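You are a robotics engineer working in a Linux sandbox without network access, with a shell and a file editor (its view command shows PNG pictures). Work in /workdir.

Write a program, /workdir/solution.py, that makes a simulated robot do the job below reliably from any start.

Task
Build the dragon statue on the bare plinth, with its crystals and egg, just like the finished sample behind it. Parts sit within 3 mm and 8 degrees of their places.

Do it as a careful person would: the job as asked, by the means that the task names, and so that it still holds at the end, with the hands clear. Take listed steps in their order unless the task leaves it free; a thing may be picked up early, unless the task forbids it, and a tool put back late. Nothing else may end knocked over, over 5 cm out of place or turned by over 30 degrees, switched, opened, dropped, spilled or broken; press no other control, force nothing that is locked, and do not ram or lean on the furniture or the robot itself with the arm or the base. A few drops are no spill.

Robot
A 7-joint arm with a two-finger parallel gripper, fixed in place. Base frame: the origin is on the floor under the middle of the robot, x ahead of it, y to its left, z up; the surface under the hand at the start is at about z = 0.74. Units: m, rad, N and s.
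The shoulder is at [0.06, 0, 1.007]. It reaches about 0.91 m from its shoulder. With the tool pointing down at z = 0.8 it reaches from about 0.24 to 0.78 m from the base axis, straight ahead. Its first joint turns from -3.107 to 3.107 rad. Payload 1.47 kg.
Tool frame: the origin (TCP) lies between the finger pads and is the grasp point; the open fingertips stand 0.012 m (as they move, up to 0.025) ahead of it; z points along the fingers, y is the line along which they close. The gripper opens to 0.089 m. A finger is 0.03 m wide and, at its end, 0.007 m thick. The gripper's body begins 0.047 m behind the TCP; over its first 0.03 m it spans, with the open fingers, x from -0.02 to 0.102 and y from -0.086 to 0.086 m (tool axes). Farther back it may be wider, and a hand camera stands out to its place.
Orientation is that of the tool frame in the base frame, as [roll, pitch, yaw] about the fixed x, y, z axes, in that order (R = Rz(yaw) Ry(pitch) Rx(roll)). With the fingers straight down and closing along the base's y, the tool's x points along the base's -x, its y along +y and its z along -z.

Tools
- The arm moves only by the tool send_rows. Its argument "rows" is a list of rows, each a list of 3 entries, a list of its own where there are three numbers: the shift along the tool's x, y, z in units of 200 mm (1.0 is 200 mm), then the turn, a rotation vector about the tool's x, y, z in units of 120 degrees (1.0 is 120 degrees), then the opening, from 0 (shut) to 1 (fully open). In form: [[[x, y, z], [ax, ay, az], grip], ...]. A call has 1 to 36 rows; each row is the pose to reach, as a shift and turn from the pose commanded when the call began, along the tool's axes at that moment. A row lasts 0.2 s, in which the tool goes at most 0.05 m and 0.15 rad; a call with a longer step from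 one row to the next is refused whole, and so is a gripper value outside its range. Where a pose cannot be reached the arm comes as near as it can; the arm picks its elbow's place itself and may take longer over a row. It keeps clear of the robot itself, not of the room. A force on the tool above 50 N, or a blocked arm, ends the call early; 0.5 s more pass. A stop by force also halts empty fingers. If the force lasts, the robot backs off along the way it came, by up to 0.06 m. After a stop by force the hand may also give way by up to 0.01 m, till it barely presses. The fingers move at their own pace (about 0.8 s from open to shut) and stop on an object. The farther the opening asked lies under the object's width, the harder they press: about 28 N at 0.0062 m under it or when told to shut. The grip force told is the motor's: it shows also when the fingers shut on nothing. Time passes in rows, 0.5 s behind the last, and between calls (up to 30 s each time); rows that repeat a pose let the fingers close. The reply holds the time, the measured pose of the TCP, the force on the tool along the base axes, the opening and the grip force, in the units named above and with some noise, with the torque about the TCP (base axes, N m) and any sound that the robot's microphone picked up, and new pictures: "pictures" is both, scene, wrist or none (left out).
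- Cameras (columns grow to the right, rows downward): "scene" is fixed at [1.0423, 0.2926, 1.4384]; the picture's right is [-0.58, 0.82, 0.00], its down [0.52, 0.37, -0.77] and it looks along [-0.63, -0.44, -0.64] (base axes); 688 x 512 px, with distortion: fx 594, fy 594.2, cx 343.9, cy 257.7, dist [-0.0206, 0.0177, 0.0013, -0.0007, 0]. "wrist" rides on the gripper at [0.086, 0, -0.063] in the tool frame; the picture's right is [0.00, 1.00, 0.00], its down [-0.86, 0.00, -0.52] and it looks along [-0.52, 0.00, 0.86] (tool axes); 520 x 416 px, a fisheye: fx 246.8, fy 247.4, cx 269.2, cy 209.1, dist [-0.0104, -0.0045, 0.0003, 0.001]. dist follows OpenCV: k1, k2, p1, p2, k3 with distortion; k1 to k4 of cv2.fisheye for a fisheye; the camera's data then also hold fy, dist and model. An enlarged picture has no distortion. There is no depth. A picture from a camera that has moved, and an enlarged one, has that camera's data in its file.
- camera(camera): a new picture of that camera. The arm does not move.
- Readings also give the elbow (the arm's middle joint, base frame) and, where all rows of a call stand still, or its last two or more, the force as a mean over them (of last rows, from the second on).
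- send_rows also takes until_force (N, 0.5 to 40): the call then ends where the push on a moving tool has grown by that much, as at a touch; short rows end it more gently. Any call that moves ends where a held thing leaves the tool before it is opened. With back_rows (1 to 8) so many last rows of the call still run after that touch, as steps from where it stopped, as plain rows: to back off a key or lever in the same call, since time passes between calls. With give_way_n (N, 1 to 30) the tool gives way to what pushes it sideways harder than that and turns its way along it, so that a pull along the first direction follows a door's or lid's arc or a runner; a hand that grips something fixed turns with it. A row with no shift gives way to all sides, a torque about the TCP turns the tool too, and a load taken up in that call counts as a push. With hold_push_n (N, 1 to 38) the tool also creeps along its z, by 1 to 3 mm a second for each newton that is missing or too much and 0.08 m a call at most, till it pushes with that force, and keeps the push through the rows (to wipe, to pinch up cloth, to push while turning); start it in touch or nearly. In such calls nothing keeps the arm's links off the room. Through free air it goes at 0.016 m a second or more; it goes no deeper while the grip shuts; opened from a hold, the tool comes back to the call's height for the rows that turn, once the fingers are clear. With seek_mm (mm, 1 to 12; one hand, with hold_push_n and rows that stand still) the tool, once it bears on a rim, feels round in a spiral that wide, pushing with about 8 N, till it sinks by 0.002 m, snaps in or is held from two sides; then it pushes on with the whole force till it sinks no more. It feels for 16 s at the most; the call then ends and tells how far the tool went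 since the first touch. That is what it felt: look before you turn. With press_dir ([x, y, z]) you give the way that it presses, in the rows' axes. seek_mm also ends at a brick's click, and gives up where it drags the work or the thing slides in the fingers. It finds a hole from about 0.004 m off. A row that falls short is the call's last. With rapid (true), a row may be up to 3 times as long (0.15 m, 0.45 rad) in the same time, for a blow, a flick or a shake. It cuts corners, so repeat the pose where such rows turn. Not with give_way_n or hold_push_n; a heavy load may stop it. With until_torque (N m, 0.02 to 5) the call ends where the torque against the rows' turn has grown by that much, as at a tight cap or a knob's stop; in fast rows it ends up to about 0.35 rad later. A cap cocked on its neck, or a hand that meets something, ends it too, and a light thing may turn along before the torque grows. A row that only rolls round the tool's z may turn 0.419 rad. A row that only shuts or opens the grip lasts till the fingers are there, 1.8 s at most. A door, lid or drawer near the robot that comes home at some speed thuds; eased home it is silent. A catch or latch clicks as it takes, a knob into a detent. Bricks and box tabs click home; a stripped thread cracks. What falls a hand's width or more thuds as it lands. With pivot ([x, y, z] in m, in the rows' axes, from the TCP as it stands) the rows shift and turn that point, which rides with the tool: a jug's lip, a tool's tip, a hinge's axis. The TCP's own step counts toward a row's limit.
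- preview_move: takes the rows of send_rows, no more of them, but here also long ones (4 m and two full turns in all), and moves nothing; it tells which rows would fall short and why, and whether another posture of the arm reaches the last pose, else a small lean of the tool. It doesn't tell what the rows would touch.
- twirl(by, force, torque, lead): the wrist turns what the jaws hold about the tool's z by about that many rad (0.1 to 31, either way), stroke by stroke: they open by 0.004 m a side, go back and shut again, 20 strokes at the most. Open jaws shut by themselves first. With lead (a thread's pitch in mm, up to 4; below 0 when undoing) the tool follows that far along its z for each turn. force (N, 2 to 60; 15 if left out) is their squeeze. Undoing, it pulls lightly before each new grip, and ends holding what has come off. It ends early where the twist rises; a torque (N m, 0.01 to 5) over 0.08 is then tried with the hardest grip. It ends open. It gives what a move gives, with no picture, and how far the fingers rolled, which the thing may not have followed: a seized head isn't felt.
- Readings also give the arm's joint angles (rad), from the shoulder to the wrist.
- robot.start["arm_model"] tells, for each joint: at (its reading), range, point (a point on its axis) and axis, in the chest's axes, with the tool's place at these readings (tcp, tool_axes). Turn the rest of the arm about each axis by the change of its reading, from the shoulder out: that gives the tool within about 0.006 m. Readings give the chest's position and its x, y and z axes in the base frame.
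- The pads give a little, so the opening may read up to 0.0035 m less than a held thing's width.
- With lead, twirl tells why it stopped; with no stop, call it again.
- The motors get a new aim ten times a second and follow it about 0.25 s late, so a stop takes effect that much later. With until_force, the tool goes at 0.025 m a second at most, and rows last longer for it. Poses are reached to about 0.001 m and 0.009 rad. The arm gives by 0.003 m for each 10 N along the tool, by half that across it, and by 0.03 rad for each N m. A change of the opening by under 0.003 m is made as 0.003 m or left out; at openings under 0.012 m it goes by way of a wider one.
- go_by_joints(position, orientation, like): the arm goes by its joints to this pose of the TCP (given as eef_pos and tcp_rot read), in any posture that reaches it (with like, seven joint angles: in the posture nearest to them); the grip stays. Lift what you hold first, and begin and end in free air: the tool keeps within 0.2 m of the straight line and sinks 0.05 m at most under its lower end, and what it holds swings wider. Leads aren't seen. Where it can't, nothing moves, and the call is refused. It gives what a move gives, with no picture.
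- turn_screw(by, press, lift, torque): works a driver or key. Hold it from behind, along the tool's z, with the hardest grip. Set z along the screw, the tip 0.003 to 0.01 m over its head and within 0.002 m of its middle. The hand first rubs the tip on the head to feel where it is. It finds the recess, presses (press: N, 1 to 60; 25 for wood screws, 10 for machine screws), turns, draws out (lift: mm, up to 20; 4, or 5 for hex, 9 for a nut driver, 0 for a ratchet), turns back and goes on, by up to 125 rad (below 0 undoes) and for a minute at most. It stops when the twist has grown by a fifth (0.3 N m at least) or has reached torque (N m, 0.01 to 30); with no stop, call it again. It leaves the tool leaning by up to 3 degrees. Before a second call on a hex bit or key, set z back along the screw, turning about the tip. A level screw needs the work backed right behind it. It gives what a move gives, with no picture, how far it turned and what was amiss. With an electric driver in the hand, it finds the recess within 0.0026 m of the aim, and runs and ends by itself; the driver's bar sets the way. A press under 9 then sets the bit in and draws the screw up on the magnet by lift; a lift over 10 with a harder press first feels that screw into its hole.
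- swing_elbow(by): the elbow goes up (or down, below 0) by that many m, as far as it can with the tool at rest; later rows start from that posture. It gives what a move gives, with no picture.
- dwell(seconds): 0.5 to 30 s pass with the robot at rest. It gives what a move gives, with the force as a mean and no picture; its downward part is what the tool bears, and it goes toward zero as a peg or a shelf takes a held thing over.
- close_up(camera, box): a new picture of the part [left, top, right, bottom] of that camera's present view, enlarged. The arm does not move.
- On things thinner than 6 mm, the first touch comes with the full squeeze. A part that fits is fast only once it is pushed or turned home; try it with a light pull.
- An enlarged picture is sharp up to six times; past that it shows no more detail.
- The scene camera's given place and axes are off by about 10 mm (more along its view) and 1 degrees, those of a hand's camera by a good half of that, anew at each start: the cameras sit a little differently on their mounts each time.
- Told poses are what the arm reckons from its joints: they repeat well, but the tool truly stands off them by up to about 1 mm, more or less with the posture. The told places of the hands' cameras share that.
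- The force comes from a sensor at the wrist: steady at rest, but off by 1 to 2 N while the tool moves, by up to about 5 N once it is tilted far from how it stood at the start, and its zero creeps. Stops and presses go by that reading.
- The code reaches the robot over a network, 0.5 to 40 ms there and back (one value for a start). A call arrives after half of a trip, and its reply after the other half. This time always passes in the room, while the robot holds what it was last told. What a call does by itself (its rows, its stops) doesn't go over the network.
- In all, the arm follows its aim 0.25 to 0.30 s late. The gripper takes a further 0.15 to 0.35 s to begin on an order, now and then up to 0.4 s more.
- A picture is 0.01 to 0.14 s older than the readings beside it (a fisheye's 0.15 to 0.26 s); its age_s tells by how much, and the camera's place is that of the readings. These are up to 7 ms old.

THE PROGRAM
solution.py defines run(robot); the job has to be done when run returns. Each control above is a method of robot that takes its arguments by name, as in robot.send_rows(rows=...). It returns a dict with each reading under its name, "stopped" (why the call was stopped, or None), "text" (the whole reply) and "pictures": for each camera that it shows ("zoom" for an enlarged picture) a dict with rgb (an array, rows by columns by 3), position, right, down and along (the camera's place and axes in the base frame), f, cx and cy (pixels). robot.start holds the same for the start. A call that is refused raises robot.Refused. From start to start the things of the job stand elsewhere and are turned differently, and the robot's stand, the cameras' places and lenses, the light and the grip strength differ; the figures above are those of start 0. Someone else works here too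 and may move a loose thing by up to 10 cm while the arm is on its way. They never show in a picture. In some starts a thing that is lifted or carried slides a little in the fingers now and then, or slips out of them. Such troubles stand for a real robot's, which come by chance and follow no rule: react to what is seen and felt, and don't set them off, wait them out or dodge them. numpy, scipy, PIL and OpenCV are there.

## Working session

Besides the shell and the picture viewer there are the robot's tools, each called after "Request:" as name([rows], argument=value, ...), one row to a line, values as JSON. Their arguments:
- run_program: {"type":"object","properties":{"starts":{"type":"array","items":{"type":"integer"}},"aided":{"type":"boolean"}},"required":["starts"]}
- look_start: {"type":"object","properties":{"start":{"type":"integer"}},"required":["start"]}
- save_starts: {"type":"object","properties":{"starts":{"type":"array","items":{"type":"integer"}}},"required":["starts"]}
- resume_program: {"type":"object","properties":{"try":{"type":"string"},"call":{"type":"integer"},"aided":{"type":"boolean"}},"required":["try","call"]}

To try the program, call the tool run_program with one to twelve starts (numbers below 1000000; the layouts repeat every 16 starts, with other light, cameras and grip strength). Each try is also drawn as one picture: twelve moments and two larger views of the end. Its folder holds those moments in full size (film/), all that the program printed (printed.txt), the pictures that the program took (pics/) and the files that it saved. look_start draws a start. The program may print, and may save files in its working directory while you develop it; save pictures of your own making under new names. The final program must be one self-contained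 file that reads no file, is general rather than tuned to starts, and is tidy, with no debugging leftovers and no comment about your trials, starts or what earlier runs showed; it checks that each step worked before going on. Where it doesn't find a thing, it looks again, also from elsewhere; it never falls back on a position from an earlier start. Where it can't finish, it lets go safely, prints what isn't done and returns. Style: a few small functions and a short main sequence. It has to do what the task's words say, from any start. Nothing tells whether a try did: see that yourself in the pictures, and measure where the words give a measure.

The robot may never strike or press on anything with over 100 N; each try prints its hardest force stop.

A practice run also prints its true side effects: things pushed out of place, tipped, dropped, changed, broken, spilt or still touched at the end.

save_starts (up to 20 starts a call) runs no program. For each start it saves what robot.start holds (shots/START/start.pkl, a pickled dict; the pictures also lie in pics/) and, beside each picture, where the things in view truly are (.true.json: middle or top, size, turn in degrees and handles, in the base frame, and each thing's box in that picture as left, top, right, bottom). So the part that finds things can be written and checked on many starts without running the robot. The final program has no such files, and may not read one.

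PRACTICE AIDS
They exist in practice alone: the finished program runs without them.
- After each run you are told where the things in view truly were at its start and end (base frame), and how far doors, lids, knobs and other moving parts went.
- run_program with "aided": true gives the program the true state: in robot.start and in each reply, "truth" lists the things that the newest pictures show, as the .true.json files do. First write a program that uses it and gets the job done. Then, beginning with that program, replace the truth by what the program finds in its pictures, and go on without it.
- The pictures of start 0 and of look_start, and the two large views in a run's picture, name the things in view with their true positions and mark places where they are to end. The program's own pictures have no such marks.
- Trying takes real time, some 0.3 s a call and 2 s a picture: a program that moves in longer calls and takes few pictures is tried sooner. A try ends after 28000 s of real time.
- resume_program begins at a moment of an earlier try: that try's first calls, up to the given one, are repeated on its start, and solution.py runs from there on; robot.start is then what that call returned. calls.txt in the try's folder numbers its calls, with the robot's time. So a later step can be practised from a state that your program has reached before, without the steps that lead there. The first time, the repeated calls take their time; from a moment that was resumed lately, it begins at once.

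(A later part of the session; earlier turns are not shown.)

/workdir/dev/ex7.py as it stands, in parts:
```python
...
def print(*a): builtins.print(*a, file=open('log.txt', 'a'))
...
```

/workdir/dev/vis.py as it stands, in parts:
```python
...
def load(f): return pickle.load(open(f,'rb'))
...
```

Request:
run_program(starts=[130,131,132,133,134,135,136,137,138,139], aided=false)

```text
start 130: the program ran to its end; ended at 1083 s after 651 calls; force stops 0; side effects: none; picture: runs/031_start130/film.png
truly, at the start (base frame, m): dragon body middle [0.535, 0.012, 0.803], turned -90.0 degrees; dragon tail middle [0.533, -0.369, 0.793], turned -90.0 degrees; tall crystal middle [0.53, -0.48, 0.799], turned -90.0 degrees; short crystal middle [0.63, 0.1, 0.788], turned -90.0 degrees; dragon egg middle [0.53, 0.105, 0.785], turned -90.0 degrees; right dragon wing middle [0.711, -0.396, 0.817], turned -90.0 degrees; left dragon wing middle [0.713, 0.034, 0.817], turned -90.0 degrees; dragon neck middle [0.628, -0.46, 0.792], turned 0.0 degrees; dragon head middle [0.62, -0.005, 0.79], turned -90.0 degrees; bare dragon plinth middle [0.64, -0.19, 0.77], turned -90.0 degrees; figurine board middle [0.62, -0.19, 0.764], turned -90.0 degrees
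truly, at the end (base frame, m): dragon body middle [0.649, -0.188, 0.813], turned -90.0 degrees; dragon tail middle [0.633, -0.265, 0.803], turned -90.0 degrees; tall crystal middle [0.677, -0.112, 0.809], turned -90.0 degrees; short crystal middle [0.602, -0.112, 0.798], turned -90.0 degrees; dragon egg middle [0.594, -0.178, 0.795], turned -90.0 degrees; right dragon wing middle [0.686, -0.234, 0.899], turned -90.0 degrees; left dragon wing middle [0.613, -0.234, 0.899], turned -90.0 degrees; dragon neck middle [0.649, -0.167, 0.876], turned -90.0 degrees; dragon head middle [0.649, -0.156, 0.924], turned -91.0 degrees; bare dragon plinth middle [0.64, -0.19, 0.77], turned -90.0 degrees; figurine board middle [0.62, -0.19, 0.764], turned -90.0 degrees
truly, parts that move: reel deck zero button slides from 0 (shut) to 2 (open) mm: -0 at the start, -0 to -0 on the way, -0 at the end; reel deck stop button slides from 0 (shut) to 2 (open) mm: -0 at the start, -0 to -0 on the way, -0 at the end; reel deck play button slides from 0 (shut) to 2 (open) mm: -0 at the start, -0 to -0 on the way, -0 at the end; reel deck wind button slides from 0 (shut) to 2 (open) mm: -0 at the start, -0 to -0 on the way, -0 at the end
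The statue is built.

start 131: the program ran to its end; ended at 1556 s after 983 calls; force stops 0; side effects: none; picture: runs/031_start131/film.png
truly, at the start (base frame, m): dragon body middle [0.485, 0.112, 0.803], turned -90.0 degrees; dragon tail middle [0.483, -0.269, 0.793], turned -90.0 degrees; tall crystal middle [0.48, -0.38, 0.799], turned -90.0 degrees; short crystal middle [0.58, 0.2, 0.788], turned -90.0 degrees; dragon egg middle [0.48, 0.205, 0.785], turned -90.0 degrees; right dragon wing middle [0.661, -0.296, 0.817], turned -90.0 degrees; left dragon wing middle [0.664, 0.134, 0.817], turned -90.0 degrees; dragon neck middle [0.578, -0.36, 0.792], turned 0.0 degrees; dragon head middle [0.57, 0.095, 0.79], turned -90.0 degrees; bare dragon plinth middle [0.59, -0.09, 0.77], turned -90.0 degrees; figurine board middle [0.57, -0.09, 0.764], turned -90.0 degrees
truly, at the end (base frame, m): dragon body middle [0.6, -0.088, 0.813], turned -91.0 degrees; dragon tail middle [0.584, -0.165, 0.803], turned -91.0 degrees; tall crystal middle [0.628, -0.012, 0.809], turned -90.0 degrees; short crystal middle [0.553, -0.012, 0.798], turned -90.0 degrees; dragon egg middle [0.545, -0.078, 0.795], turned -89.0 degrees; right dragon wing middle [0.636, -0.135, 0.899], turned -91.0 degrees; left dragon wing middle [0.564, -0.134, 0.899], turned -91.0 degrees; dragon neck middle [0.601, -0.067, 0.876], turned -90.0 degrees; dragon head middle [0.601, -0.056, 0.924], turned -90.0 degrees; bare dragon plinth middle [0.59, -0.09, 0.77], turned -90.0 degrees; figurine board middle [0.57, -0.09, 0.764], turned -90.0 degrees
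truly, parts that move: reel deck zero button slides from 0 (shut) to 2 (open) mm: -0 at the start, -0 to -0 on the way, -0 at the end; reel deck stop button slides from 0 (shut) to 2 (open) mm: -0 at the start, -0 to -0 on the way, -0 at the end; reel deck play button slides from 0 (shut) to 2 (open) mm: -0 at the start, -0 to -0 on the way, -0 at the end; reel deck wind button slides from 0 (shut) to 2 (open) mm: -0 at the start, -0 to -0 on the way, -0 at the end
The statue is built.

start 132: the program ran to its end; ended at 1063 s after 666 calls; force stops 0; side effects: none; picture: runs/031_start132/film.png
truly, at the start (base frame, m): dragon body middle [0.435, 0.062, 0.803], turned -90.0 degrees; dragon tail middle [0.433, -0.319, 0.793], turned -90.0 degrees; tall crystal middle [0.43, -0.43, 0.799], turned -90.0 degrees; short crystal middle [0.53, 0.15, 0.788], turned -90.0 degrees; dragon egg middle [0.43, 0.155, 0.785], turned -90.0 degrees; right dragon wing middle [0.611, -0.346, 0.817], turned -90.0 degrees; left dragon wing middle [0.614, 0.084, 0.817], turned -90.0 degrees; dragon neck middle [0.528, -0.41, 0.792], turned 0.0 degrees; dragon head middle [0.52, 0.046, 0.79], turned -90.0 degrees; reel deck play button middle [0.424, 0.525, 0.894], slid to -0.0 (shut 0.0, open 0.002); reel deck stop button middle [0.466, 0.525, 0.894], slid to -0.0 (shut 0.0, open 0.002); reel deck wind button middle [0.382, 0.525, 0.894], slid to -0.0 (shut 0.0, open 0.002); reel deck zero button middle [0.508, 0.525, 0.894], slid to -0.0 (shut 0.0, open 0.002); reel deck rewind button middle [0.34, 0.525, 0.894], slid to -0.0 (shut 0.0, open 0.002); red patch plug middle [0.602, 0.264, 0.747], turned 180.0 degrees; red patch lead middle [0.645, 0.37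, 0.743]
truly, at the end (base frame, m): dragon body middle [0.55, -0.138, 0.813], turned -90.0 degrees; dragon tail middle [0.533, -0.215, 0.803], turned -90.0 degrees; tall crystal middle [0.578, -0.062, 0.809], turned -90.0 degrees; short crystal middle [0.502, -0.062, 0.798], turned -90.0 degrees; dragon egg middle [0.494, -0.128, 0.795], turned -90.0 degrees; right dragon wing middle [0.586, -0.184, 0.899], turned -90.0 degrees; left dragon wing middle [0.513, -0.183, 0.899], turned -90.0 degrees; dragon neck middle [0.55, -0.117, 0.876], turned -89.0 degrees; dragon head middle [0.549, -0.106, 0.924], turned -89.0 degrees; bare dragon plinth middle [0.54, -0.14, 0.77], turned -90.0 degrees; figurine board middle [0.52, -0.14, 0.764], turned -90.0 degrees; sample dragon statue middle [0.786, -0.042, 0.841], turned -84.0 degrees
truly, parts that move: reel deck play button slides from 0 (shut) to 2 (open) mm: -0 at the start, -0 to -0 on the way, -0 at the end; reel deck stop button slides from 0 (shut) to 2 (open) mm: -0 at the start, -0 to -0 on the way, -0 at the end; reel deck wind button slides from 0 (shut) to 2 (open) mm: -0 at the start, -0 to -0 on the way, -0 at the end; reel deck zero button slides from 0 (shut) to 2 (open) mm: -0 at the start, -0 to -0 on the way, -0 at the end; reel deck rewind button slides from 0 (shut) to 2 (open) mm: -0 at the start, -0 to -0 on the way, -0 at the end
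The statue is built.

start 133: the program ran to its end; ended at 1059 s after 646 calls; force stops 0; side effects: none; picture: runs/031_start133/film.png
truly, at the start (base frame, m): dragon body middle [0.535, 0.012, 0.803], turned -90.0 degrees; dragon tail middle [0.533, -0.369, 0.793], turned -90.0 degrees; tall crystal middle [0.53, -0.48, 0.799], turned -90.0 degrees; short crystal middle [0.63, 0.1, 0.788], turned -90.0 degrees; dragon egg middle [0.53, 0.105, 0.785], turned -90.0 degrees; right dragon wing middle [0.711, -0.396, 0.817], turned -90.0 degrees; left dragon wing middle [0.713, 0.034, 0.817], turned -90.0 degrees; dragon neck middle [0.628, -0.46, 0.792], turned 0.0 degrees; dragon head middle [0.62, -0.005, 0.79], turned -90.0 degrees; bare dragon plinth middle [0.64, -0.19, 0.77], turned -90.0 degrees; figurine board middle [0.62, -0.19, 0.764], turned -90.0 degrees
truly, at the end (base frame, m): dragon body middle [0.651, -0.188, 0.813], turned -91.0 degrees; dragon tail middle [0.634, -0.265, 0.803], turned -90.0 degrees; tall crystal middle [0.679, -0.112, 0.809], turned -90.0 degrees; short crystal middle [0.603, -0.112, 0.798], turned -90.0 degrees; dragon egg middle [0.595, -0.178, 0.795], turned -90.0 degrees; right dragon wing middle [0.686, -0.234, 0.899], turned -91.0 degrees; left dragon wing middle [0.614, -0.233, 0.899], turned -91.0 degrees; dragon neck middle [0.651, -0.167, 0.876], turned -89.0 degrees; dragon head middle [0.651, -0.156, 0.924], turned -90.0 degrees; bare dragon plinth middle [0.64, -0.19, 0.77], turned -90.0 degrees; figurine board middle [0.62, -0.19, 0.764], turned -90.0 degrees
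truly, parts that move: reel deck zero button slides from 0 (shut) to 2 (open) mm: -0 at the start, -0 to -0 on the way, -0 at the end; reel deck stop button slides from 0 (shut) to 2 (open) mm: -0 at the start, -0 to -0 on the way, -0 at the end
The statue is built.

start 134: the program ran to its end; ended at 1420 s after 877 calls; force stops 0; side effects: none; picture: runs/031_start134/film.png
truly, at the start (base frame, m): dragon body middle [0.485, 0.012, 0.803], turned -90.0 degrees; dragon tail middle [0.483, -0.369, 0.793], turned -90.0 degrees; tall crystal middle [0.48, -0.48, 0.799], turned -90.0 degrees; short crystal middle [0.58, 0.1, 0.788], turned -90.0 degrees; dragon egg middle [0.48, 0.105, 0.785], turned -90.0 degrees; right dragon wing middle [0.661, -0.396, 0.817], turned -90.0 degrees; left dragon wing middle [0.663, 0.034, 0.817], turned -90.0 degrees; dragon neck middle [0.578, -0.46, 0.792], turned 0.0 degrees; dragon head middle [0.57, -0.005, 0.79], turned -90.0 degrees; bare dragon plinth middle [0.59, -0.19, 0.77], turned -90.0 degrees; figurine board middle [0.57, -0.19, 0.764], turned -90.0 degrees
truly, at the end (base frame, m): dragon body middle [0.601, -0.188, 0.813], turned -90.0 degrees; dragon tail middle [0.584, -0.265, 0.803], turned -90.0 degrees; tall crystal middle [0.628, -0.112, 0.809], turned 0.0 degrees; short crystal middle [0.552, -0.112, 0.798], turned -90.0 degrees; dragon egg middle [0.545, -0.178, 0.795], turned -90.0 degrees; right dragon wing middle [0.637, -0.234, 0.899], turned -90.0 degrees; left dragon wing middle [0.564, -0.233, 0.899], turned -90.0 degrees; dragon neck middle [0.601, -0.167, 0.876], turned -90.0 degrees; dragon head middle [0.601, -0.155, 0.924], turned -90.0 degrees; bare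 dragon plinth middle [0.59, -0.19, 0.77], turned -90.0 degrees; figurine board middle [0.57, -0.19, 0.764], turned -90.0 degrees
truly, parts that move: reel deck zero button slides from 0 (shut) to 2 (open) mm: -0 at the start, -0 to -0 on the way, -0 at the end; reel deck stop button slides from 0 (shut) to 2 (open) mm: -0 at the start, -0 to -0 on the way, -0 at the end; reel deck play button slides from 0 (shut) to 2 (open) mm: -0 at the start, -0 to -0 on the way, -0 at the end; reel deck wind button slides from 0 (shut) to 2 (open) mm: -0 at the start, -0 to -0 on the way, -0 at the end; reel deck rewind button slides from 0 (shut) to 2 (open) mm: -0 at the start, -0 to -0 on the way, -0 at the end
The statue is built.

start 135: the program ran to its end; ended at 1080 s after 663 calls; force stops 0; side effects: none; picture: runs/031_start135/film.png
truly, at the start (base frame, m): dragon body middle [0.535, 0.012, 0.803], turned -90.0 degrees; dragon tail middle [0.533, -0.369, 0.793], turned -90.0 degrees; tall crystal middle [0.53, -0.48, 0.799], turned -90.0 degrees; short crystal middle [0.63, 0.1, 0.788], turned -90.0 degrees; dragon egg middle [0.53, 0.105, 0.785], turned -90.0 degrees; right dragon wing middle [0.712, -0.396, 0.817], turned -90.0 degrees; left dragon wing middle [0.713, 0.034, 0.817], turned -90.0 degrees; dragon neck middle [0.628, -0.46, 0.792], turned 0.0 degrees; dragon head middle [0.62, -0.004, 0.79], turned -90.0 degrees; bare dragon plinth middle [0.64, -0.19, 0.77], turned -90.0 degrees; figurine board middle [0.62, -0.19, 0.764], turned -90.0 degrees
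truly, at the end (base frame, m): dragon body middle [0.651, -0.188, 0.813], turned -90.0 degrees; dragon tail middle [0.634, -0.266, 0.803], turned -90.0 degrees; tall crystal middle [0.679, -0.113, 0.809], turned -90.0 degrees; short crystal middle [0.602, -0.113, 0.798], turned -90.0 degrees; dragon egg middle [0.594, -0.179, 0.795], turned -90.0 degrees; right dragon wing middle [0.687, -0.235, 0.899], turned -90.0 degrees; left dragon wing middle [0.615, -0.234, 0.899], turned -90.0 degrees; dragon neck middle [0.651, -0.168, 0.876], turned -90.0 degrees; dragon head middle [0.651, -0.157, 0.924], turned -90.0 degrees; bare dragon plinth middle [0.64, -0.19, 0.77], turned -90.0 degrees; figurine board middle [0.62, -0.19, 0.764], turned -90.0 degrees
The statue is built.

start 136: the program ran to its end; ended at 1024 s after 630 calls; force stops 0; side effects: none; picture: runs/031_start136/film.png
truly, at the start (base frame, m): dragon body middle [0.535, 0.012, 0.803], turned -90.0 degrees; dragon tail middle [0.533, -0.369, 0.793], turned -90.0 degrees; tall crystal middle [0.53, -0.48, 0.799], turned -90.0 degrees; short crystal middle [0.63, 0.1, 0.788], turned -90.0 degrees; dragon egg middle [0.53, 0.105, 0.785], turned -90.0 degrees; right dragon wing middle [0.711, -0.396, 0.817], turned -90.0 degrees; left dragon wing middle [0.713, 0.034, 0.817], turned -90.0 degrees; dragon neck middle [0.628, -0.46, 0.792], turned 0.0 degrees; dragon head middle [0.62, -0.005, 0.79], turned -90.0 degrees; bare dragon plinth middle [0.64, -0.19, 0.77], turned -90.0 degrees; figurine board middle [0.62, -0.19, 0.764], turned -90.0 degrees
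truly, at the end (base frame, m): dragon body middle [0.65, -0.188, 0.813], turned -90.0 degrees; dragon tail middle [0.633, -0.266, 0.803], turned -90.0 degrees; tall crystal middle [0.678, -0.112, 0.809], turned -90.0 degrees; short crystal middle [0.602, -0.112, 0.798], turned -90.0 degrees; dragon egg middle [0.594, -0.178, 0.795], turned -90.0 degrees; right dragon wing middle [0.686, -0.234, 0.899], turned -90.0 degrees; left dragon wing middle [0.613, -0.234, 0.899], turned -90.0 degrees; dragon neck middle [0.65, -0.167, 0.876], turned -89.0 degrees; dragon head middle [0.65, -0.155, 0.924], turned -89.0 degrees; bare dragon plinth middle [0.64, -0.19, 0.77], turned -90.0 degrees; figurine board middle [0.62, -0.19, 0.764], turned -90.0 degrees
truly, parts that move: reel deck zero button slides from 0 (shut) to 2 (open) mm: -0 at the start, -0 to -0 on the way, -0 at the end; reel deck stop button slides from 0 (shut) to 2 (open) mm: -0 at the start, -0 to -0 on the way, -0 at the end; reel deck play button slides from 0 (shut) to 2 (open) mm: -0 at the start, -0 to -0 on the way, -0 at the end; reel deck wind button slides from 0 (shut) to 2 (open) mm: -0 at the start, -0 to -0 on the way, -0 at the end
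The statue is built.

start 137: the program ran to its end; ended at 1185 s after 728 calls; force stops 0; side effects: none; picture: runs/031_start137/film.png
truly, at the start (base frame, m): dragon body middle [0.585, 0.012, 0.803], turned -90.0 degrees; dragon tail middle [0.583, -0.369, 0.793], turned -90.0 degrees; tall crystal middle [0.58, -0.48, 0.799], turned -90.0 degrees; short crystal middle [0.68, 0.1, 0.788], turned -90.0 degrees; dragon egg middle [0.58, 0.105, 0.785], turned -90.0 degrees; right dragon wing middle [0.761, -0.396, 0.817], turned -90.0 degrees; left dragon wing middle [0.763, 0.034, 0.817], turned -90.0 degrees; dragon neck middle [0.678, -0.46, 0.792], turned 0.0 degrees; dragon head middle [0.67, -0.005, 0.79], turned -90.0 degrees; bare dragon plinth middle [0.69, -0.19, 0.77], turned -90.0 degrees; figurine board middle [0.67, -0.19, 0.764], turned -90.0 degrees
truly, at the end (base frame, m): dragon body middle [0.7, -0.188, 0.813], turned -90.0 degrees; dragon tail middle [0.683, -0.267, 0.803], turned -90.0 degrees; tall crystal middle [0.728, -0.113, 0.809], turned -90.0 degrees; short crystal middle [0.652, -0.113, 0.798], turned -90.0 degrees; dragon egg middle [0.644, -0.179, 0.795], turned -90.0 degrees; right dragon wing middle [0.736, -0.234, 0.899], turned -90.0 degrees; left dragon wing middle [0.664, -0.235, 0.899], turned -90.0 degrees; dragon neck middle [0.699, -0.168, 0.876], turned -90.0 degrees; dragon head middle [0.699, -0.156, 0.924], turned -90.0 degrees; bare dragon plinth middle [0.69, -0.19, 0.77], turned -90.0 degrees; figurine board middle [0.67, -0.19, 0.764], turned -90.0 degrees
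truly, parts that move: reel deck wind button slides from 0 (shut) to 2 (open) mm: -0 at the start, -0 to -0 on the way, -0 at the end; reel deck rewind button slides from 0 (shut) to 2 (open) mm: -0 at the start, -0 to -0 on the way, -0 at the end; reel deck zero button slides from 0 (shut) to 2 (open) mm: -0 at the start, -0 to -0 on the way, -0 at the end; reel deck stop button slides from 0 (shut) to 2 (open) mm: -0 at the start, -0 to -0 on the way, -0 at the end; reel deck play button slides from 0 (shut) to 2 (open) mm: -0 at the start, -0 to -0 on the way, -0 at the end
The statue is built.

start 138: the program ran to its end; ended at 1264 s after 795 calls; force stops 0; side effects: none; picture: runs/031_start138/film.png
truly, at the start (base frame, m): dragon body middle [0.535, 0.062, 0.803], turned -90.0 degrees; dragon tail middle [0.533, -0.319, 0.793], turned -90.0 degrees; tall crystal middle [0.53, -0.43, 0.799], turned -90.0 degrees; short crystal middle [0.63, 0.15, 0.788], turned -90.0 degrees; dragon egg middle [0.53, 0.155, 0.785], turned -90.0 degrees; right dragon wing middle [0.712, -0.346, 0.817], turned -90.0 degrees; left dragon wing middle [0.713, 0.084, 0.817], turned -90.0 degrees; dragon neck middle [0.628, -0.41, 0.792], turned 0.0 degrees; dragon head middle [0.62, 0.046, 0.79], turned -90.0 degrees
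truly, at the end (base frame, m): dragon body middle [0.65, -0.138, 0.813], turned -90.0 degrees; dragon tail middle [0.633, -0.216, 0.803], turned -90.0 degrees; tall crystal middle [0.678, -0.063, 0.809], turned -90.0 degrees; short crystal middle [0.602, -0.063, 0.798], turned -90.0 degrees; dragon egg middle [0.594, -0.129, 0.795], turned -90.0 degrees; right dragon wing middle [0.686, -0.185, 0.899], turned -90.0 degrees; left dragon wing middle [0.614, -0.184, 0.899], turned -90.0 degrees; dragon neck middle [0.65, -0.118, 0.876], turned -90.0 degrees; dragon head middle [0.65, -0.107, 0.924], turned -91.0 degrees; bare dragon plinth middle [0.64, -0.14, 0.77], turned -90.0 degrees; figurine board middle [0.62, -0.14, 0.764], turned -90.0 degrees
truly, parts that move: reel deck zero button slides from 0 (shut) to 2 (open) mm: -0 at the start, -0 to -0 on the way, -0 at the end; reel deck stop button slides from 0 (shut) to 2 (open) mm: -0 at the start, -0 to -0 on the way, -0 at the end; reel deck play button slides from 0 (shut) to 2 (open) mm: -0 at the start, -0 to -0 on the way, -0 at the end; reel deck wind button slides from 0 (shut) to 2 (open) mm: -0 at the start, -0 to -0 on the way, -0 at the end; reel deck rewind button slides from 0 (shut) to 2 (open) mm: -0 at the start, -0 to -0 on the way, -0 at the end
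The statue is built.

start 139: the program ran to its end; ended at 6252 s after 4528 calls; force stops 0; side effects: none; picture: runs/031_start139/film.png
truly, at the start (base frame, m): dragon body middle [0.485, 0.012, 0.803], turned -90.0 degrees; dragon tail middle [0.483, -0.369, 0.793], turned -90.0 degrees; tall crystal middle [0.48, -0.48, 0.799], turned -90.0 degrees; short crystal middle [0.58, 0.1, 0.788], turned -90.0 degrees; dragon egg middle [0.48, 0.105, 0.785], turned -90.0 degrees; right dragon wing middle [0.662, -0.396, 0.817], turned -90.0 degrees; left dragon wing middle [0.663, 0.034, 0.817], turned -90.0 degrees; dragon neck middle [0.578, -0.46, 0.792], turned 0.0 degrees; dragon head middle [0.57, -0.004, 0.79], turned -90.0 degrees; reel deck wind button middle [0.432, 0.475, 0.894], slid to -0.0 (shut 0.0, open 0.002); reel deck rewind button middle [0.39, 0.475, 0.894], slid to -0.0 (shut 0.0, open 0.002); reel deck play button middle [0.474, 0.475, 0.894], slid to -0.0 (shut 0.0, open 0.002); reel deck stop button middle [0.516, 0.475, 0.894], slid to -0.0 (shut 0.0, open 0.002); reel deck zero button middle [0.558, 0.475, 0.894], slid to -0.0 (shut 0.0, open 0.002); red patch plug middle [0.652, 0.214, 0.747], turned -180.0 degrees; red patch lead middle [0.695, 0.32, 0.743]
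truly, at the end (base frame, m): dragon body middle [0.599, -0.186, 0.813], turned -88.0 degrees; dragon tail middle [0.585, -0.265, 0.803], turned -85.0 degrees; tall crystal middle [0.625, -0.11, 0.809], turned -88.0 degrees; short crystal middle [0.549, -0.113, 0.798], turned -88.0 degrees; dragon egg middle [0.543, -0.179, 0.795], turned -88.0 degrees; right dragon wing middle [0.636, -0.231, 0.899], turned -88.0 degrees; left dragon wing middle [0.564, -0.234, 0.899], turned -88.0 degrees; dragon neck middle [0.598, -0.166, 0.876], turned -88.0 degrees; dragon head middle [0.597, -0.155, 0.924], turned -89.0 degrees; bare dragon plinth middle [0.589, -0.189, 0.77], turned -88.0 degrees; figurine board middle [0.57, -0.19, 0.764], turned -90.0 degrees
truly, parts that move: reel deck wind button slides from 0 (shut) to 2 (open) mm: -0 at the start, -0 to -0 on the way, -0 at the end; reel deck rewind button slides from 0 (shut) to 2 (open) mm: -0 at the start, -0 to -0 on the way, -0 at the end; reel deck play button slides from 0 (shut) to 2 (open) mm: -0 at the start, -0 to -0 on the way, -0 at the end; reel deck stop button slides from 0 (shut) to 2 (open) mm: -0 at the start, -0 to -0 on the way, -0 at the end; reel deck zero button slides from 0 (shut) to 2 (open) mm: -0 at the start, -0 to -0 on the way, -0 at the end
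The statue is built.
```

```bash
cd /workdir; cp solution.py dev/solution_run031.py; ls runs/031_start139 runs/031_start139/film; ls runs/031_start139/pics | wc -l; head -c 1500 runs/031_start139/calls.txt; cat runs/031_start139/printed.txt; cat dev/plib.py; cat dev/hooks.py dev/ex13.py dev/ex18.py
```

```text
runs/031_start139:
calls.txt
film
film.png
pics
printed.txt
solution.py

runs/031_start139/film:
00_0s.png
01_317s.png
02_1353s.png
03_2105s.png
04_3054s.png
05_3696s.png
06_4226s.png
07_4543s.png
08_5191s.png
09_5611s.png
10_6006s.png
11_6252s.png
1206
1 6.6 s send_rows
2 7.6 s dwell
3 7.7 s camera
4 9.7 s send_rows
5 10.7 s dwell
6 10.7 s close_up
7 12.7 s send_rows
8 13.8 s dwell
9 13.8 s close_up
10 17.6 s send_rows
11 18.6 s dwell
12 18.6 s close_up
13 21.4 s send_rows
14 22.5 s dwell
15 22.5 s close_up
16 30.3 s send_rows
17 31.3 s send_rows
18 32.3 s dwell
19 32.4 s close_up
20 35.1 s send_rows
21 36.2 s dwell
22 36.2 s close_up
23 40.0 s send_rows
24 41.0 s dwell
25 41.0 s camera
26 43.8 s send_rows
27 44.8 s dwell
28 44.9 s camera
29 47.0 s send_rows
30 48.0 s dwell
31 48.0 s camera
32 53.5 s send_rows
33 54.5 s dwell
34 54.5 s camera
35 56.1 s send_rows
36 57.8 s go_by_joints
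37 59.0 s send_rows
38 60.0 s dwell
39 60.1 s camera
40 62.9 s send_rows
41 63.9 s dwell
42 63.9 s camera
43 67.7 s send_rows
44 68.8 s dwell
45 68.8 s camera
46 71.8 s send_rows
47 72.8 s dwell
48 72.8 s camera
49 75.8 s send_rows
50 76.9 s dwell
51 76.9 s camera
52 79.7 s send_rows
53 80.7 s dwell
54 80.8 s camera
55 82.0 s send_rows
56 84.0 s go_by_joints
57 85.2 s send_rows
58 86.2 s dwell
59 86.3 s camera
60 94.1 s send_rows
61 95.9 s send_rows
62 96.9 s dwell
63 96.9 s camera
64 116.4 s send_rows
65 117.4 s dwell
66 117.4 s camera
67 119.6 s send_rows
68 120.7 s dwell
69 120.7 s camera
70 123.5 s send_rows
71 124.5 s dwell
72 124.5 s camera
73 126.9 s send_rows
74 127.9 s dwell
75 127.9 s camera
76 130.9 s send_rows
77 132.0 s dwell
78 132.0 s camera
79 134.2 s send_rows
80 135.2 s dwell
81 135.2 s close_up
82 137.2 s send_rows
83 138.3 The statue is built.
exec(open('/workdir/dev/lib.py').read())
from collections import Counter
def with_posts(sc,R):
    for n in ('left wing','right wing'):
        T=load(R+'/after_tail.pkl')[0]['poses'].get(n)
        if T is not None: sc=sc.with_stand(KIT[n],T)
    return sc
def down(T): return '%.0f/%.0f'%(tilt_of(T)/DEG,np.degrees(np.arctan2(T[2,1],T[2,0])))
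def say(part,T,c):
    if not c: return 'NONE'
    g,pl=c; return f'[{pl.name} c{pl.cost:.0f} {norm(lean_of(T@g.tool))/DEG:.0f}>{norm(lean_of(pl.pose@g.tool))/DEG:.0f} w{g.width/MM:.0f} r{g.risk:.1f} z{(apply(pl.pose,part.solid)[:,2].min()-.756)/MM:.0f}]'
def clean(name,pl=upright((0.64,-0.14,0.784),np.pi/2)):
    sc=Scene(.74,{},{},np.zeros((0,3))).with_block('board',pl@pose((0,.02,-.028)),BOARD_SIZE).with_block('plinth',pl,PLINTH_SIZE)
    st=stands(pl); g=goals(pl); order=list(KIT)
    for n in KIT:
        sc=sc.with_stand(KIT[n],st[n])
        if n!=name: sc=sc.with_part(n,g[n] if order.index(n)<order.index(name) else st[n])
    return sc
def classes(part,n=400):
    rests=settle(part,pose(turn=Rotation.random(n,1).as_rotvec())); left=np.ones(n,bool); out=[]
    while left.any() and len(out)<6:
        alike=(rests[:,2]@rests[:,2].T>np.cos(10*DEG))&left; k=alike.sum(1).argmax(); out.append((rests[k],alike[k].mean())); left&=~alike[k]
    return out
def cases(names,runs='023'):
  seen=set()
  for f in sorted(glob.glob(f'runs/{runs}*/k*_identify.pkl')):
    d=NS(**load(f)); R=os.path.dirname(f); tr=truth_of(P(R[5:],d.n),d.part)
    if d.part not in names or (R,d.part) in seen or not tr or norm(apply(d.pose,np.array(OFFS[d.part])*MM)-tr['centre'])>5*MM or tilt_of(d.pose)<.4: continue
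    seen.add((R,d.part)); part=KIT[d.part]; others=with_posts(Scene(**d.others),R); T=d.pose; gap=others.ground_gap(apply(T,part.solid))
    if gap<2*MM: T=shifted(T,-gap*UP)
    yield R,part,others,T
import pickle, builtins, time, traceback
np.set_printoptions(precision=1, suppress=True, linewidth=200)
STATE = {'n': 0, 'reply': None, 'truth': {}}
def log(*a): builtins.print('%6.1f' % STATE.get('t', 0), *a, file=open('log.txt', 'a'))
def tname(n): return {'left wing': 'left dragon wing', 'right wing': 'right dragon wing'}.get(n, n if 'crystal' in n else 'dragon ' + n)
class Spy:
    def __init__(self, robot): self._r = robot
    def __getattr__(self, k):
        v = getattr(self._r, k)
        if k in ('start', 'Refused'): return v
        def call(**kw):
            try: r = v(**kw)
            except self._r.Refused as e: log('      REFUSED', k, {a: np.round(b, 2).tolist() for a, b in kw.items() if a not in ('rows', 'camera')}, 'q', STATE['reply'].get('joint angles'), str(e)[:300]); raise
            STATE['reply'] = r; STATE['t'] = r.get('t', STATE.get('t', 0)); STATE['calls'] = STATE.get('calls', 0) + 1
            for t in r.get('truth') or []: STATE['truth'][t['name']] = dict(t, t=STATE['t'])
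            if r.get('sound'): log('      SOUND', r['sound'])
            if r.get('stopped') and 'as much as was asked' not in r['stopped']: log('      STOP', k, r['stopped'][:150])
            return r
        return call
_photo = Camera.photograph
def photograph(self, centre=None, radius=None):
    p = _photo(self, centre, radius); STATE['n'] += 1; p.n = STATE['n']
    d = dict(p.lens, tcp=p.tcp, opening=p.opening, mount=p.mount, gains=self.gains, truth=STATE['reply'].get('truth'))
    d['rgb'] = cv2.imencode('.png', d['rgb'])[1]
    pickle.dump(d, open('p%03d.pkl' % STATE['n'], 'wb'))
    return p
Camera.photograph = photograph
def spy_on(name, show):
    f = globals()[name]
    def g(*a, **k):
        t = time.process_time(); r = f(*a, **k); s = show(r, *a, **k)
        if s: log(name, s, '(%.1fs)' % (time.process_time() - t))
        return r
    globals()[name] = g
spy_on('calibrate', lambda r, *a: f'{r[0][:3,3]/MM} {heading(r[0])/DEG:.2f} mount {r[1][:3,3]/MM} {turn_of(r[1])/DEG} share {r[2]:.2f}')
spy_on('match_plinth', lambda r, p, c, span, *a: span > .1 and f'{r[0]:.2f} {r[1][:3,3]/MM} {heading(r[1])/DEG:.1f}')
_send = Arm.send
def send(self, path, **options):
    before = self.aim; stop = _send(self, path, **options)
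    if stop == "the arm fell short":
        r = STATE['reply']
        log('      SHORT', 'from', before[:3, 3] / MM, 'roll %.2f' % roll_of(before), 'goal', path[-1][:3, 3] / MM, 'roll %.2f lean' % roll_of(path[-1]), lean_of(path[-1]) / DEG, 'spare %.0f' % (spare_reach(path[-1]) / MM),
            'at', self.tcp[:3, 3] / MM, 'roll %.2f' % roll_of(self.tcp), r['text'][:700].replace('\n', ' | '))
    return stop
Arm.send = send
OFFS = {'tail': (-9.4, 17.6, 19.5), 'egg': (0, 0, 11.6), 'short crystal': (0, 0, 13.9), 'tall crystal': (0, 0, 25), 'body': (2.1, 0, 29.4), 'neck': (2.7, 0, 18.1),
        'right wing': (-36.9, -21.6, 42.7), 'left wing': (-36.9, 22, 42.7), 'head': (5.3, 0, 16.1)}
CAP = 3000
def vs(part, T):
    t = STATE['truth'].get(tname(part.name))
    if T is None: return 'None; truth %s' % (t and (np.array(t['centre']) / MM, t['tilt']),)
    s = f'{T[:3,3]/MM} yaw {heading(T)/DEG:.0f} tilt {tilt_of(T)/DEG:.1f}'
    if t: s += f" | err {(apply(T, np.array(OFFS[part.name]) * MM) - t['centre'])/MM} true yaw {t['yaw']} tilt {t['tilt']} age {STATE['t']-t['t']:.0f}"
    return s
def plain(r): return dict(floor=r.floor, poses=r.poses, blocks=r.blocks, clutter=r.clutter)
def keep(kind, **d):
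    STATE['k'] = STATE.get('k', 0) + 1; pickle.dump(dict(d, t=STATE['t'], n=STATE['n'], call=STATE['calls']), open('k%03d_%s.pkl' % (STATE['k'], kind), 'wb')); return 'k%d' % STATE['k']
spy_on('locate', lambda r, arm, others, part, guess: f'{part.name} {r.share:.2f} {vs(part, r.pose)} p{STATE["n"]}')
spy_on('identify', lambda r, arm, others, part, lump: f'{part.name} {r.share:.2f} {vs(part, r.pose)} p{STATE["n"]} ' + keep('identify', others=plain(others), part=part.name, lump=lump, pose=r.pose))
spy_on('survey', lambda r, *a: ' '.join(f"{n}:{norm(apply(T, np.array(OFFS[n]) * MM) - STATE['truth'][tname(n)]['centre'])/MM:.1f}" if tname(n) in STATE['truth'] else n for n, T in r.poses.items()) + f' clutter {len(r.clutter)}')
def show_plan(r, others, part, start, grasps, failed=()):
    k = '' if all(g.risk == 0 for g in grasps) and r and r[1].name == 'goal' else keep('plan', others=plain(others), part=part.name, start=start, choice=r and (r[0].tool, r[0].width, r[1].pose))
    if not r: return 'NONE %s %s' % (failed, k)
    g, pl = r; a = pl.pose @ g.tool
    s = f'{pl.name} cost {pl.cost:.1f} rise {(pl.pose[2,3]-pl.ground)/MM:.0f} lean {norm(lean_of(a))/DEG:.0f} roll {roll_of(a):.1f} width {g.width/MM:.1f} risk {g.risk:.1f} {failed} {k}'
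    if start is not None: s += f' | pick lean {norm(lean_of(start @ g.tool))/DEG:.0f} roll {roll_of(start @ g.tool):.1f} of {len(grasps)}'
    return s
spy_on('plan', show_plan)
spy_on('pick', lambda r, arm, scene, part, grasp: f'{r} opening {arm.opening/MM:.1f} of {grasp.width/MM:.1f} call {STATE["calls"]}')
def show_fit(r, part, grasp, pictures, others):
    d = r.pose @ grasp.tool; tip = np.array([0, 0, -part.peg_length * MM])
    k = keep('hand', others=plain(others), part=part.name, tool=grasp.tool, width=grasp.width, risk=grasp.risk, pose=r.pose, pictures=[p.n for p in pictures])
    return f'{r.share:.2f} {r.hits} tip {(apply(r.pose, tip) - apply(inv(grasp.tool), tip))/MM} turn {turn_of(d)/DEG} open {pictures[-1].opening/MM:.1f} {vs(part, pictures[-1].tcp @ r.pose)} {k}'
spy_on('fit_in_hand', show_fit)
spy_on('see_in_hand', lambda r, *a: r is None and 'GONE')
_fit = fit
def fit(*a, **k):
    r = _fit(*a, **k)
    if STATE.get('inspect'): log('      inspect', a[0].name, '%.2f' % r.share, vs(a[0], r.pose), 'off', (inv(STATE['inspect'].home(a[0])) @ r.pose)[:3, 3] / MM)
    return r
spy_on('sink', lambda r, *a: '%.1f' % (r / MM))
spy_on('plug_in', lambda r, *a: str(r))
spy_on('set_down', lambda r, *a: str(r))
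spy_on('follow_plinth', lambda r, arm, scene: f'moved {(r.plinth - scene.plinth)[:3,3]/MM} {wrap(heading(r.plinth)-heading(scene.plinth))/DEG:.1f}')
_inspect = inspect
def inspect(arm, scene):
    STATE['inspect'] = scene; r = _inspect(arm, scene); STATE['inspect'] = None; log('INSPECT', r); return r
class Capped(Exception): pass
_find = find
def find(arm, scene, part):
    if STATE['t'] > CAP: raise Capped()
    STATE['part'] = part.name
    return _find(arm, scene, part)
_install = install
def install(arm, scene, part):
    log('====', part.name, 'call', STATE.get('calls')); r = _install(arm, scene, part)
    pickle.dump((plain(r), arm.hand_camera.mount, arm.hand_camera.gains, arm.room_camera.mount, arm.room_camera.gains), open('after_%s.pkl' % part.name.replace(' ', '_'), 'wb'))
    if part.name in r.poses:
        d = inv(r.home(part)) @ r.poses[part.name]; log('  seated', r.seated(part), d[:3, 3] / MM, turn_of(d) / DEG, 'call', STATE['calls'])
    else: log('  LOST')
    return r
_run = run
def run(robot):
    try: _run(Spy(robot))
    except Exception: log(traceback.format_exc())
    log('END')
CAP = 5500
INJ = {'todo': None, 'count': 0}
def skip_names(rng): return ['body', 'neck'] if rng.random() < 0.5 else ['neck'] if rng.random() < 0.5 else ['body']
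_pick = pick
def pick(arm, scene, part, grasp):
    if INJ['todo'] is None:
        INJ['rng'] = np.random.default_rng(int(abs(arm.room_camera.first.eye[0]) * 1e5)); skip = skip_names(INJ['rng'])
        INJ['todo'] = ['left wing', 'right wing', str(INJ['rng'].choice(['body', 'neck']))]
    INJ['loose'] = grasp.risk > 0 and (part, scene.poses[part.name])
    r = _pick(arm, scene, part, grasp); INJ['loose'] = None
    INJ['count'] = int(INJ['rng'].choice([2, 2, 3, 5, 6, 6])) if r and part.name in INJ['todo'] else 0
    if INJ['count']: INJ['todo'].remove(part.name)
    return r
_grip = Arm.grip
def grip(self, width):
    if not INJ.get('loose') or width: return _grip(self, width)
    a = self.room_camera.photograph(self.tcp[:3, 3], 0.06).n; _grip(self, width); f = self.force
    b = self.room_camera.photograph(self.tcp[:3, 3], 0.06).n
    log('   closed p%d p%d opening %.1f force' % (a, b, self.opening / MM), f, vs(*INJ['loose']))
Arm.grip = grip
_send2 = Arm.send
def send(self, path, **options):
    if INJ['count'] and holding(self):
        INJ['count'] -= 1
        if not INJ['count']:
            k = int(INJ['rng'].integers(1, len(path) + 1))
            _send2(self, path[:k], **options)
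            self.robot.send_rows(rows=[[[0, 0, 0], [0, 0, 0], min(1, (self.opening + 0.006) / MAX_OPENING)]] * 3)
            _send2(self, [self.aim]); log('INJECT drop', STATE['part'], self.tcp[:3, 3] / MM, 'opening %.1f' % (self.opening / MM), 'call', STATE['calls'])
            return 'dropped'
    return _send2(self, path, **options)
Arm.send = send
```

View /workdir/runs/031_start139/film.png

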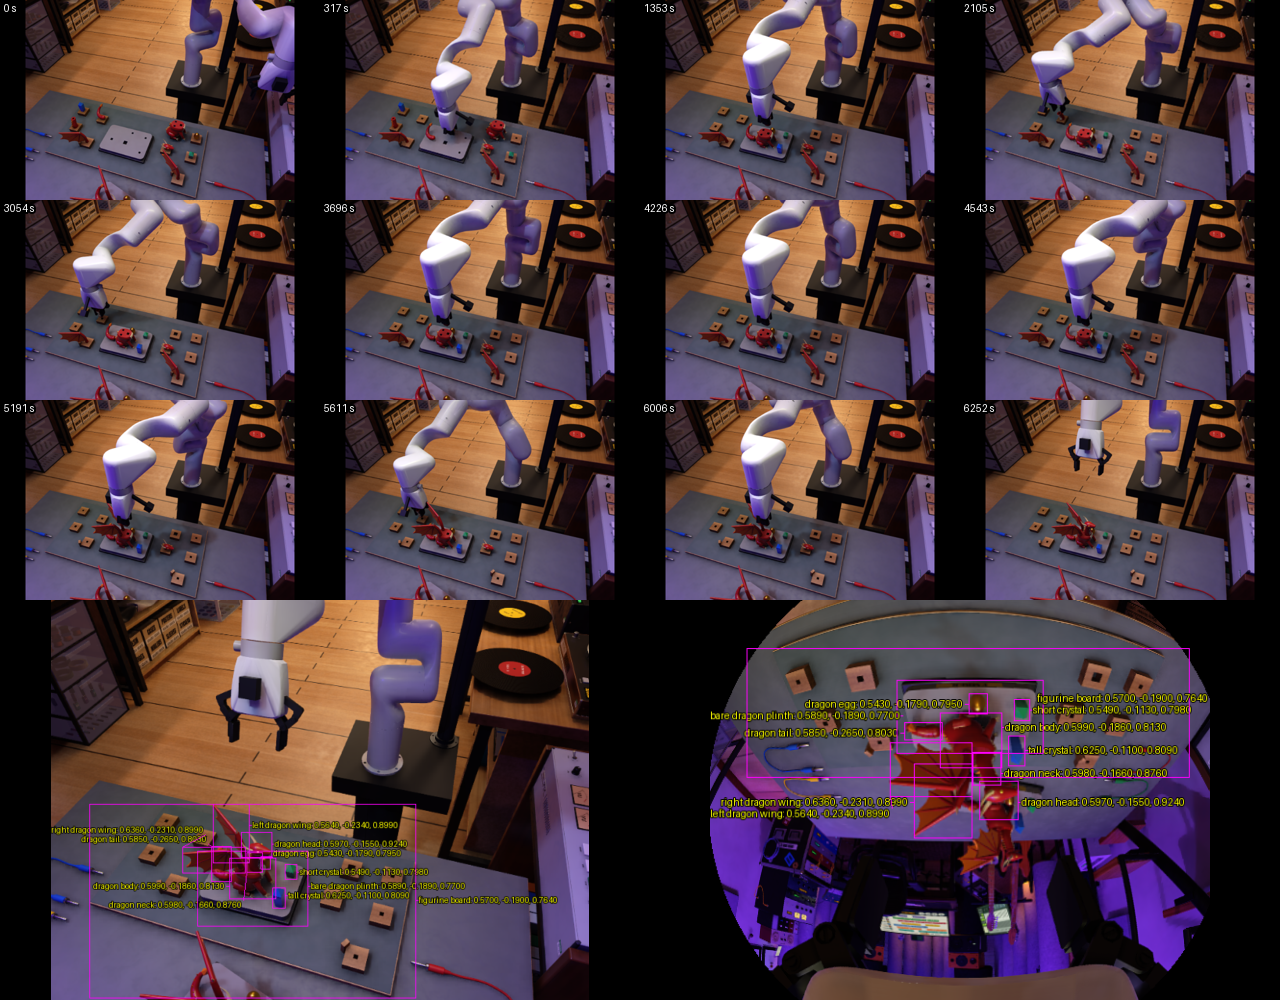

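```bash
cd /workdir; ls runs/031_start139/pics | head -12; ls runs/031_start139/pics | grep png | wc -l; cat dev/lib.py; python3 - <<'E'
import json,glob
f=sorted(glob.glob('/workdir/runs/031_start139/pics/*.json'))
print(len(f)); print(f[100]); print(open(f[100]).read()[:900])
E
```

```text
000_scene.json
000_scene.png
000_wrist.json
000_wrist.png
004_wrist.json
004_wrist.png
007_zoom.json
007_zoom.png
011_zoom.json
011_zoom.png
015_zoom.json
015_zoom.png
603
import pickle,glob,sys,os,time
from types import SimpleNamespace as NS
def src(*names):
    for n in names: exec(compile(open(f'/workdir/src/{n}.py').read(),n,'exec'),globals())
src(*[os.path.basename(f)[:-3] for f in sorted(glob.glob('/workdir/src/*.py'))])
np.set_printoptions(precision=2,suppress=True,linewidth=170)
def load(f): return pickle.load(open(f,'rb'))
def pic(f,mount=None,gains=None):
    d=load(f); tcp=d['tcp']
    if d['rgb'].ndim<3: d['rgb']=cv2.imdecode(d['rgb'],1)
    if mount is None: mount=d.get('mount')
    if np.shape(tcp)==(3,): T=np.eye(4); T[:3,:3]=d['R']; T[:3,3]=tcp; tcp=T
    p=Picture(d,tcp,d.get('opening',.089),np.eye(4),d.get('gains',1) if gains is None else gains); p.name=f; p.data=d
    if mount is not None: p.mount=mount
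    return p
STANDS = {"head": (-20, 180, 90), "tail": (-90, -170, 90), "left wing": (95, 260, 90), "right wing": (50, -170, 90), "egg": (-110, 295, 90),
          "short crystal": (-10, 290, 90), "tall crystal": (-110, -290, 90), "neck": (-10, -270, 180), "body": (-105, 200, 90)}
def stands(plinth):
    B=plinth@upright((0,0,0),-np.pi/2)
    return {n:B@upright(np.array([x,y,-10])*MM,a*DEG) for n,(x,y,a) in STANDS.items()}
SOCK={"tail":("plinth",(-66,-10,0)),"egg":("plinth",(12,46,0)),"short crystal":("plinth",(78,38,0)),"tall crystal":("plinth",(78,-38,0)),"body":("plinth",(0,-10,0)),
      "neck":("body",(21,0,74)),"right wing":("body",(-5,-12,74)),"left wing":("body",(-5,12,74)),"head":("neck",(8,0,50))}
def goals(plinth):
    g={'plinth':plinth}
    for n,(p,s) in SOCK.items(): g[n]=g[p]@pose(np.array(s)*MM)
    return g
def dataset(name,runs=None):
    """(picture, nominal pose, world) for every modelling view of the part"""
    out=[]; order=list(SOCK)
    for run,(pl,m) in load('/workdir/dev/sets.pkl').items():
        if runs and run[:3] not in runs: continue
        for f in sorted(glob.glob(f'/workdir/runs/{run}/{name.replace(" ","")}*.pkl')):
            w=stands(pl)
            if run.startswith('012'):
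                g=goals(pl)
                for n in order[:order.index(name)+('_g' in f)]: w[n]=g[n]
            out.append((pic(f,m),w[name],scene_of(w,pl)))
    return out
def gridview(p,T,a,b,ra,rb,off=0,px=6):
    A,B=np.meshgrid(np.arange(ra[0],ra[1],1/px),np.arange(rb[1],rb[0],-1/px)); a,b=np.array(a,float),np.array(b,float)
    im=np.nan_to_num(p.sample(apply(T,(A[...,None]*a+B[...,None]*b+off*np.cross(a,b))*MM))); im=(255*(im/255)**.7).astype(np.uint8)[...,::-1].copy(); g=im.copy()
    for v in range(-200,200,10):
        x=int(round((v-ra[0])*px)); y=int(round((rb[1]-v)*px))
        cv2.line(g,(x,0),(x,9999),(255,255,0) if v else (255,255,255),1); cv2.line(g,(0,y),(9999,y),(255,255,0) if v else (255,255,255),1)
    im=cv2.addWeighted(im,.75,g,.25,0)
    for v in range(-200,200,10):
        cv2.putText(im,str(v),(int((v-ra[0])*px)+1,im.shape[0]-3),0,.35,(0,255,255),1); cv2.putText(im,str(v),(1,int((rb[1]-v)*px)-2),0,.35,(0,255,255),1)
    d=apply(inv(T),p.camera[:3,3])*1000; cv2.putText(im,'%s cam %d %d %d'%(p.name.split('/')[-1][:-4],*d),(25,12),0,.4,(255,255,255),1)
    return im
def tile(ims,cols,out):
    H=max(i.shape[0] for i in ims); W=max(i.shape[1] for i in ims)
    ims=[np.pad(i,((0,H-i.shape[0]),(0,W-i.shape[1]),(0,0))) for i in ims]
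    while len(ims)%cols: ims.append(ims[0]*0)
    cv2.imwrite(out,np.vstack([np.hstack(ims[r:r+cols]) for r in range(0,len(ims),cols)]))
def pickview(name,tag): return [d for d in dataset(name) if d[0].name.endswith(tag+'.pkl')][0][:2]
X,Y,Z=np.eye(3)

def scene_of(w,pl=None,seated=None):
    blocks={n:block_under(T,STAND_SIZE) for n,T in w.items() if abs(T[2,3]-.774)<.004}
    if pl is not None: blocks['plinth']=block_under(pl,PLINTH_SIZE); blocks['board']=block_under(pl@pose((0,.02,-.028)),BOARD_SIZE)
    return Scene(.74,dict(w),blocks,np.zeros((0,3)))

def inhand(runs='017'):
    for run in sorted(glob.glob(f'/workdir/runs/{runs}*')):
        if not os.path.exists(run+'/rec.pkl'): continue
        for name,r in load(run+'/rec.pkl').items():
            r=NS(**r); r.run=run; r.name=name; r.part=KIT[name]; r.scene=Scene(.74,r.others[0],r.others[1] if isinstance(r.others[1],dict) else dict(enumerate(r.others[1])),np.zeros((0,3)))
            r.pic=lambda k,r=r: pic(f'{r.run}/p{getattr(r,k):03d}.pkl')
            yield r
def tname(n): return {'left wing': 'left dragon wing', 'right wing': 'right dragon wing'}.get(n, n if 'crystal' in n else 'dragon ' + n)
def truth_in(p,name): return ([t for t in p.data['truth'] if t['name']==tname(name)]+[None])[0]
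def show_pic(p,size=500):
    im=(255*(np.clip(p.rgb,0,255)/255)**.65).astype(np.uint8)[...,::-1].copy(); k=size/max(im.shape)
    return cv2.resize(im,None,fx=k,fy=k,interpolation=cv2.INTER_AREA if k<1 else cv2.INTER_CUBIC),k
def dots(im,u,col):
    for x,y in u: cv2.circle(im,(int(x*8),int(y*8)),7,col,-1,cv2.LINE_AA,3)
OFFS = {'tail': (-9.4, 17.6, 19.5), 'egg': (0, 0, 11.6), 'short crystal': (0, 0, 13.9), 'tall crystal': (0, 0, 25), 'body': (2.1, 0, 29.4), 'neck': (2.7, 0, 18.1),
        'right wing': (-36.9, -21.6, 42.7), 'left wing': (-36.9, 22, 42.7), 'head': (5.3, 0, 16.1)}
def tname(n): return {'left wing': 'left dragon wing', 'right wing': 'right dragon wing'}.get(n, n if 'crystal' in n else 'dragon ' + n)
def truth_of(p,name):
    return next((t for t in p.data.get('truth') or [] if t['name']==tname(name)),None)
def P(R,n,**k): return pic(f'/workdir/runs/{R}/p{n:03d}.pkl',**k)
def overlay(p,part,T,scene,W=300):
    im=(255*(np.clip(p.rgb,0,255)/255)**.7).astype(np.uint8)[...,::-1].copy()
    u=p.project(apply(T,part.corners)); c=(u.min(0)+u.max(0))/2; h=np.ptp(u,axis=0).max()*.65; s=W/(2*h)
    im=cv2.warpAffine(im,np.array([[s,0,W/2-s*c[0]],[0,s,W/2-s*c[1]]]),(W,W),flags=cv2.INTER_CUBIC)
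    for points,across,colour in contours(part,T,p,scene,1.5*MM):
        if len(points):
            found,clear=find_edges(p,points,across,1.5*MM,colour); ok=clear&(norm(found-points,axis=1)<.9*MM)
            for q,o in zip((p.project(points)-c)*s+W/2,ok): cv2.circle(im,(int(q[0]),int(q[1])),1,(0,255,0) if o else (255,255,0),-1)
    return im
603
/workdir/runs/031_start139/pics/1528_zoom.json
{"position": [0.647, -0.2966, 1.0553], "right": [-0.8658, -0.5004, 0.0007], "down": [-0.4282, 0.7416, 0.5164], "along": [-0.2589, 0.4468, -0.8563], "f": 461.0, "cx": 271.5, "cy": 324.7, "age_s": 0.197}
```

```bash
cd /workdir; cat > dev/sheet.py <<'E'
"""sheet.py run t0 t1 [every] [cols] [size] [which]: contact sheet of the program's own pictures"""
import sys,glob,json,os,cv2,numpy as np
R='/workdir/runs/'+sys.argv[1]; t0,t1=float(sys.argv[2]),float(sys.argv[3]); ev=int(sys.argv[4]) if len(sys.argv)>4 else 1
cols=int(sys.argv[5]) if len(sys.argv)>5 else 8; S=int(sys.argv[6]) if len(sys.argv)>6 else 200; which=sys.argv[7] if len(sys.argv)>7 else 'all'
fs=sorted((f for f in glob.glob(R+'/pics/*.png') if not os.path.basename(f).startswith('000_')),key=lambda f:int(os.path.basename(f).split('_')[0]))
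calls=[l.split() for l in open(R+'/calls.txt') if l.split()[-1] in('camera','close_up')]
print(len(fs),len(calls))
ims=[]
for f,c in zip(fs,calls):
    t=float(c[1])
    if not t0<=t<=t1: continue
    room=json.load(open(f[:-3]+'json'))['position'][2]>1.38
    if which=='room' and not room or which=='hand' and room: continue
    ims.append((f,t,c[0]))
out=[]
for f,t,n in ims[::ev]:
    im=cv2.imread(f); k=S/max(im.shape); im=cv2.resize((255*(im/255.)**.7).astype(np.uint8),None,fx=k,fy=k,interpolation=cv2.INTER_AREA)
    im=np.pad(im,((0,S-im.shape[0]),(0,S-im.shape[1]),(0,0))); cv2.putText(im,'%.0f c%s'%(t,n),(2,12),0,.42,(0,255,255),1); out.append(im)
print(len(out))
while len(out)%cols: out.append(out[0]*0)
cv2.imwrite('/workdir/v/sheet.png',np.vstack([np.hstack(out[r:r+cols]) for r in range(0,len(out),cols)]))
E
python3 dev/sheet.py 031_start139 600 1900 2 10 160
```

```text
601 601
59
```

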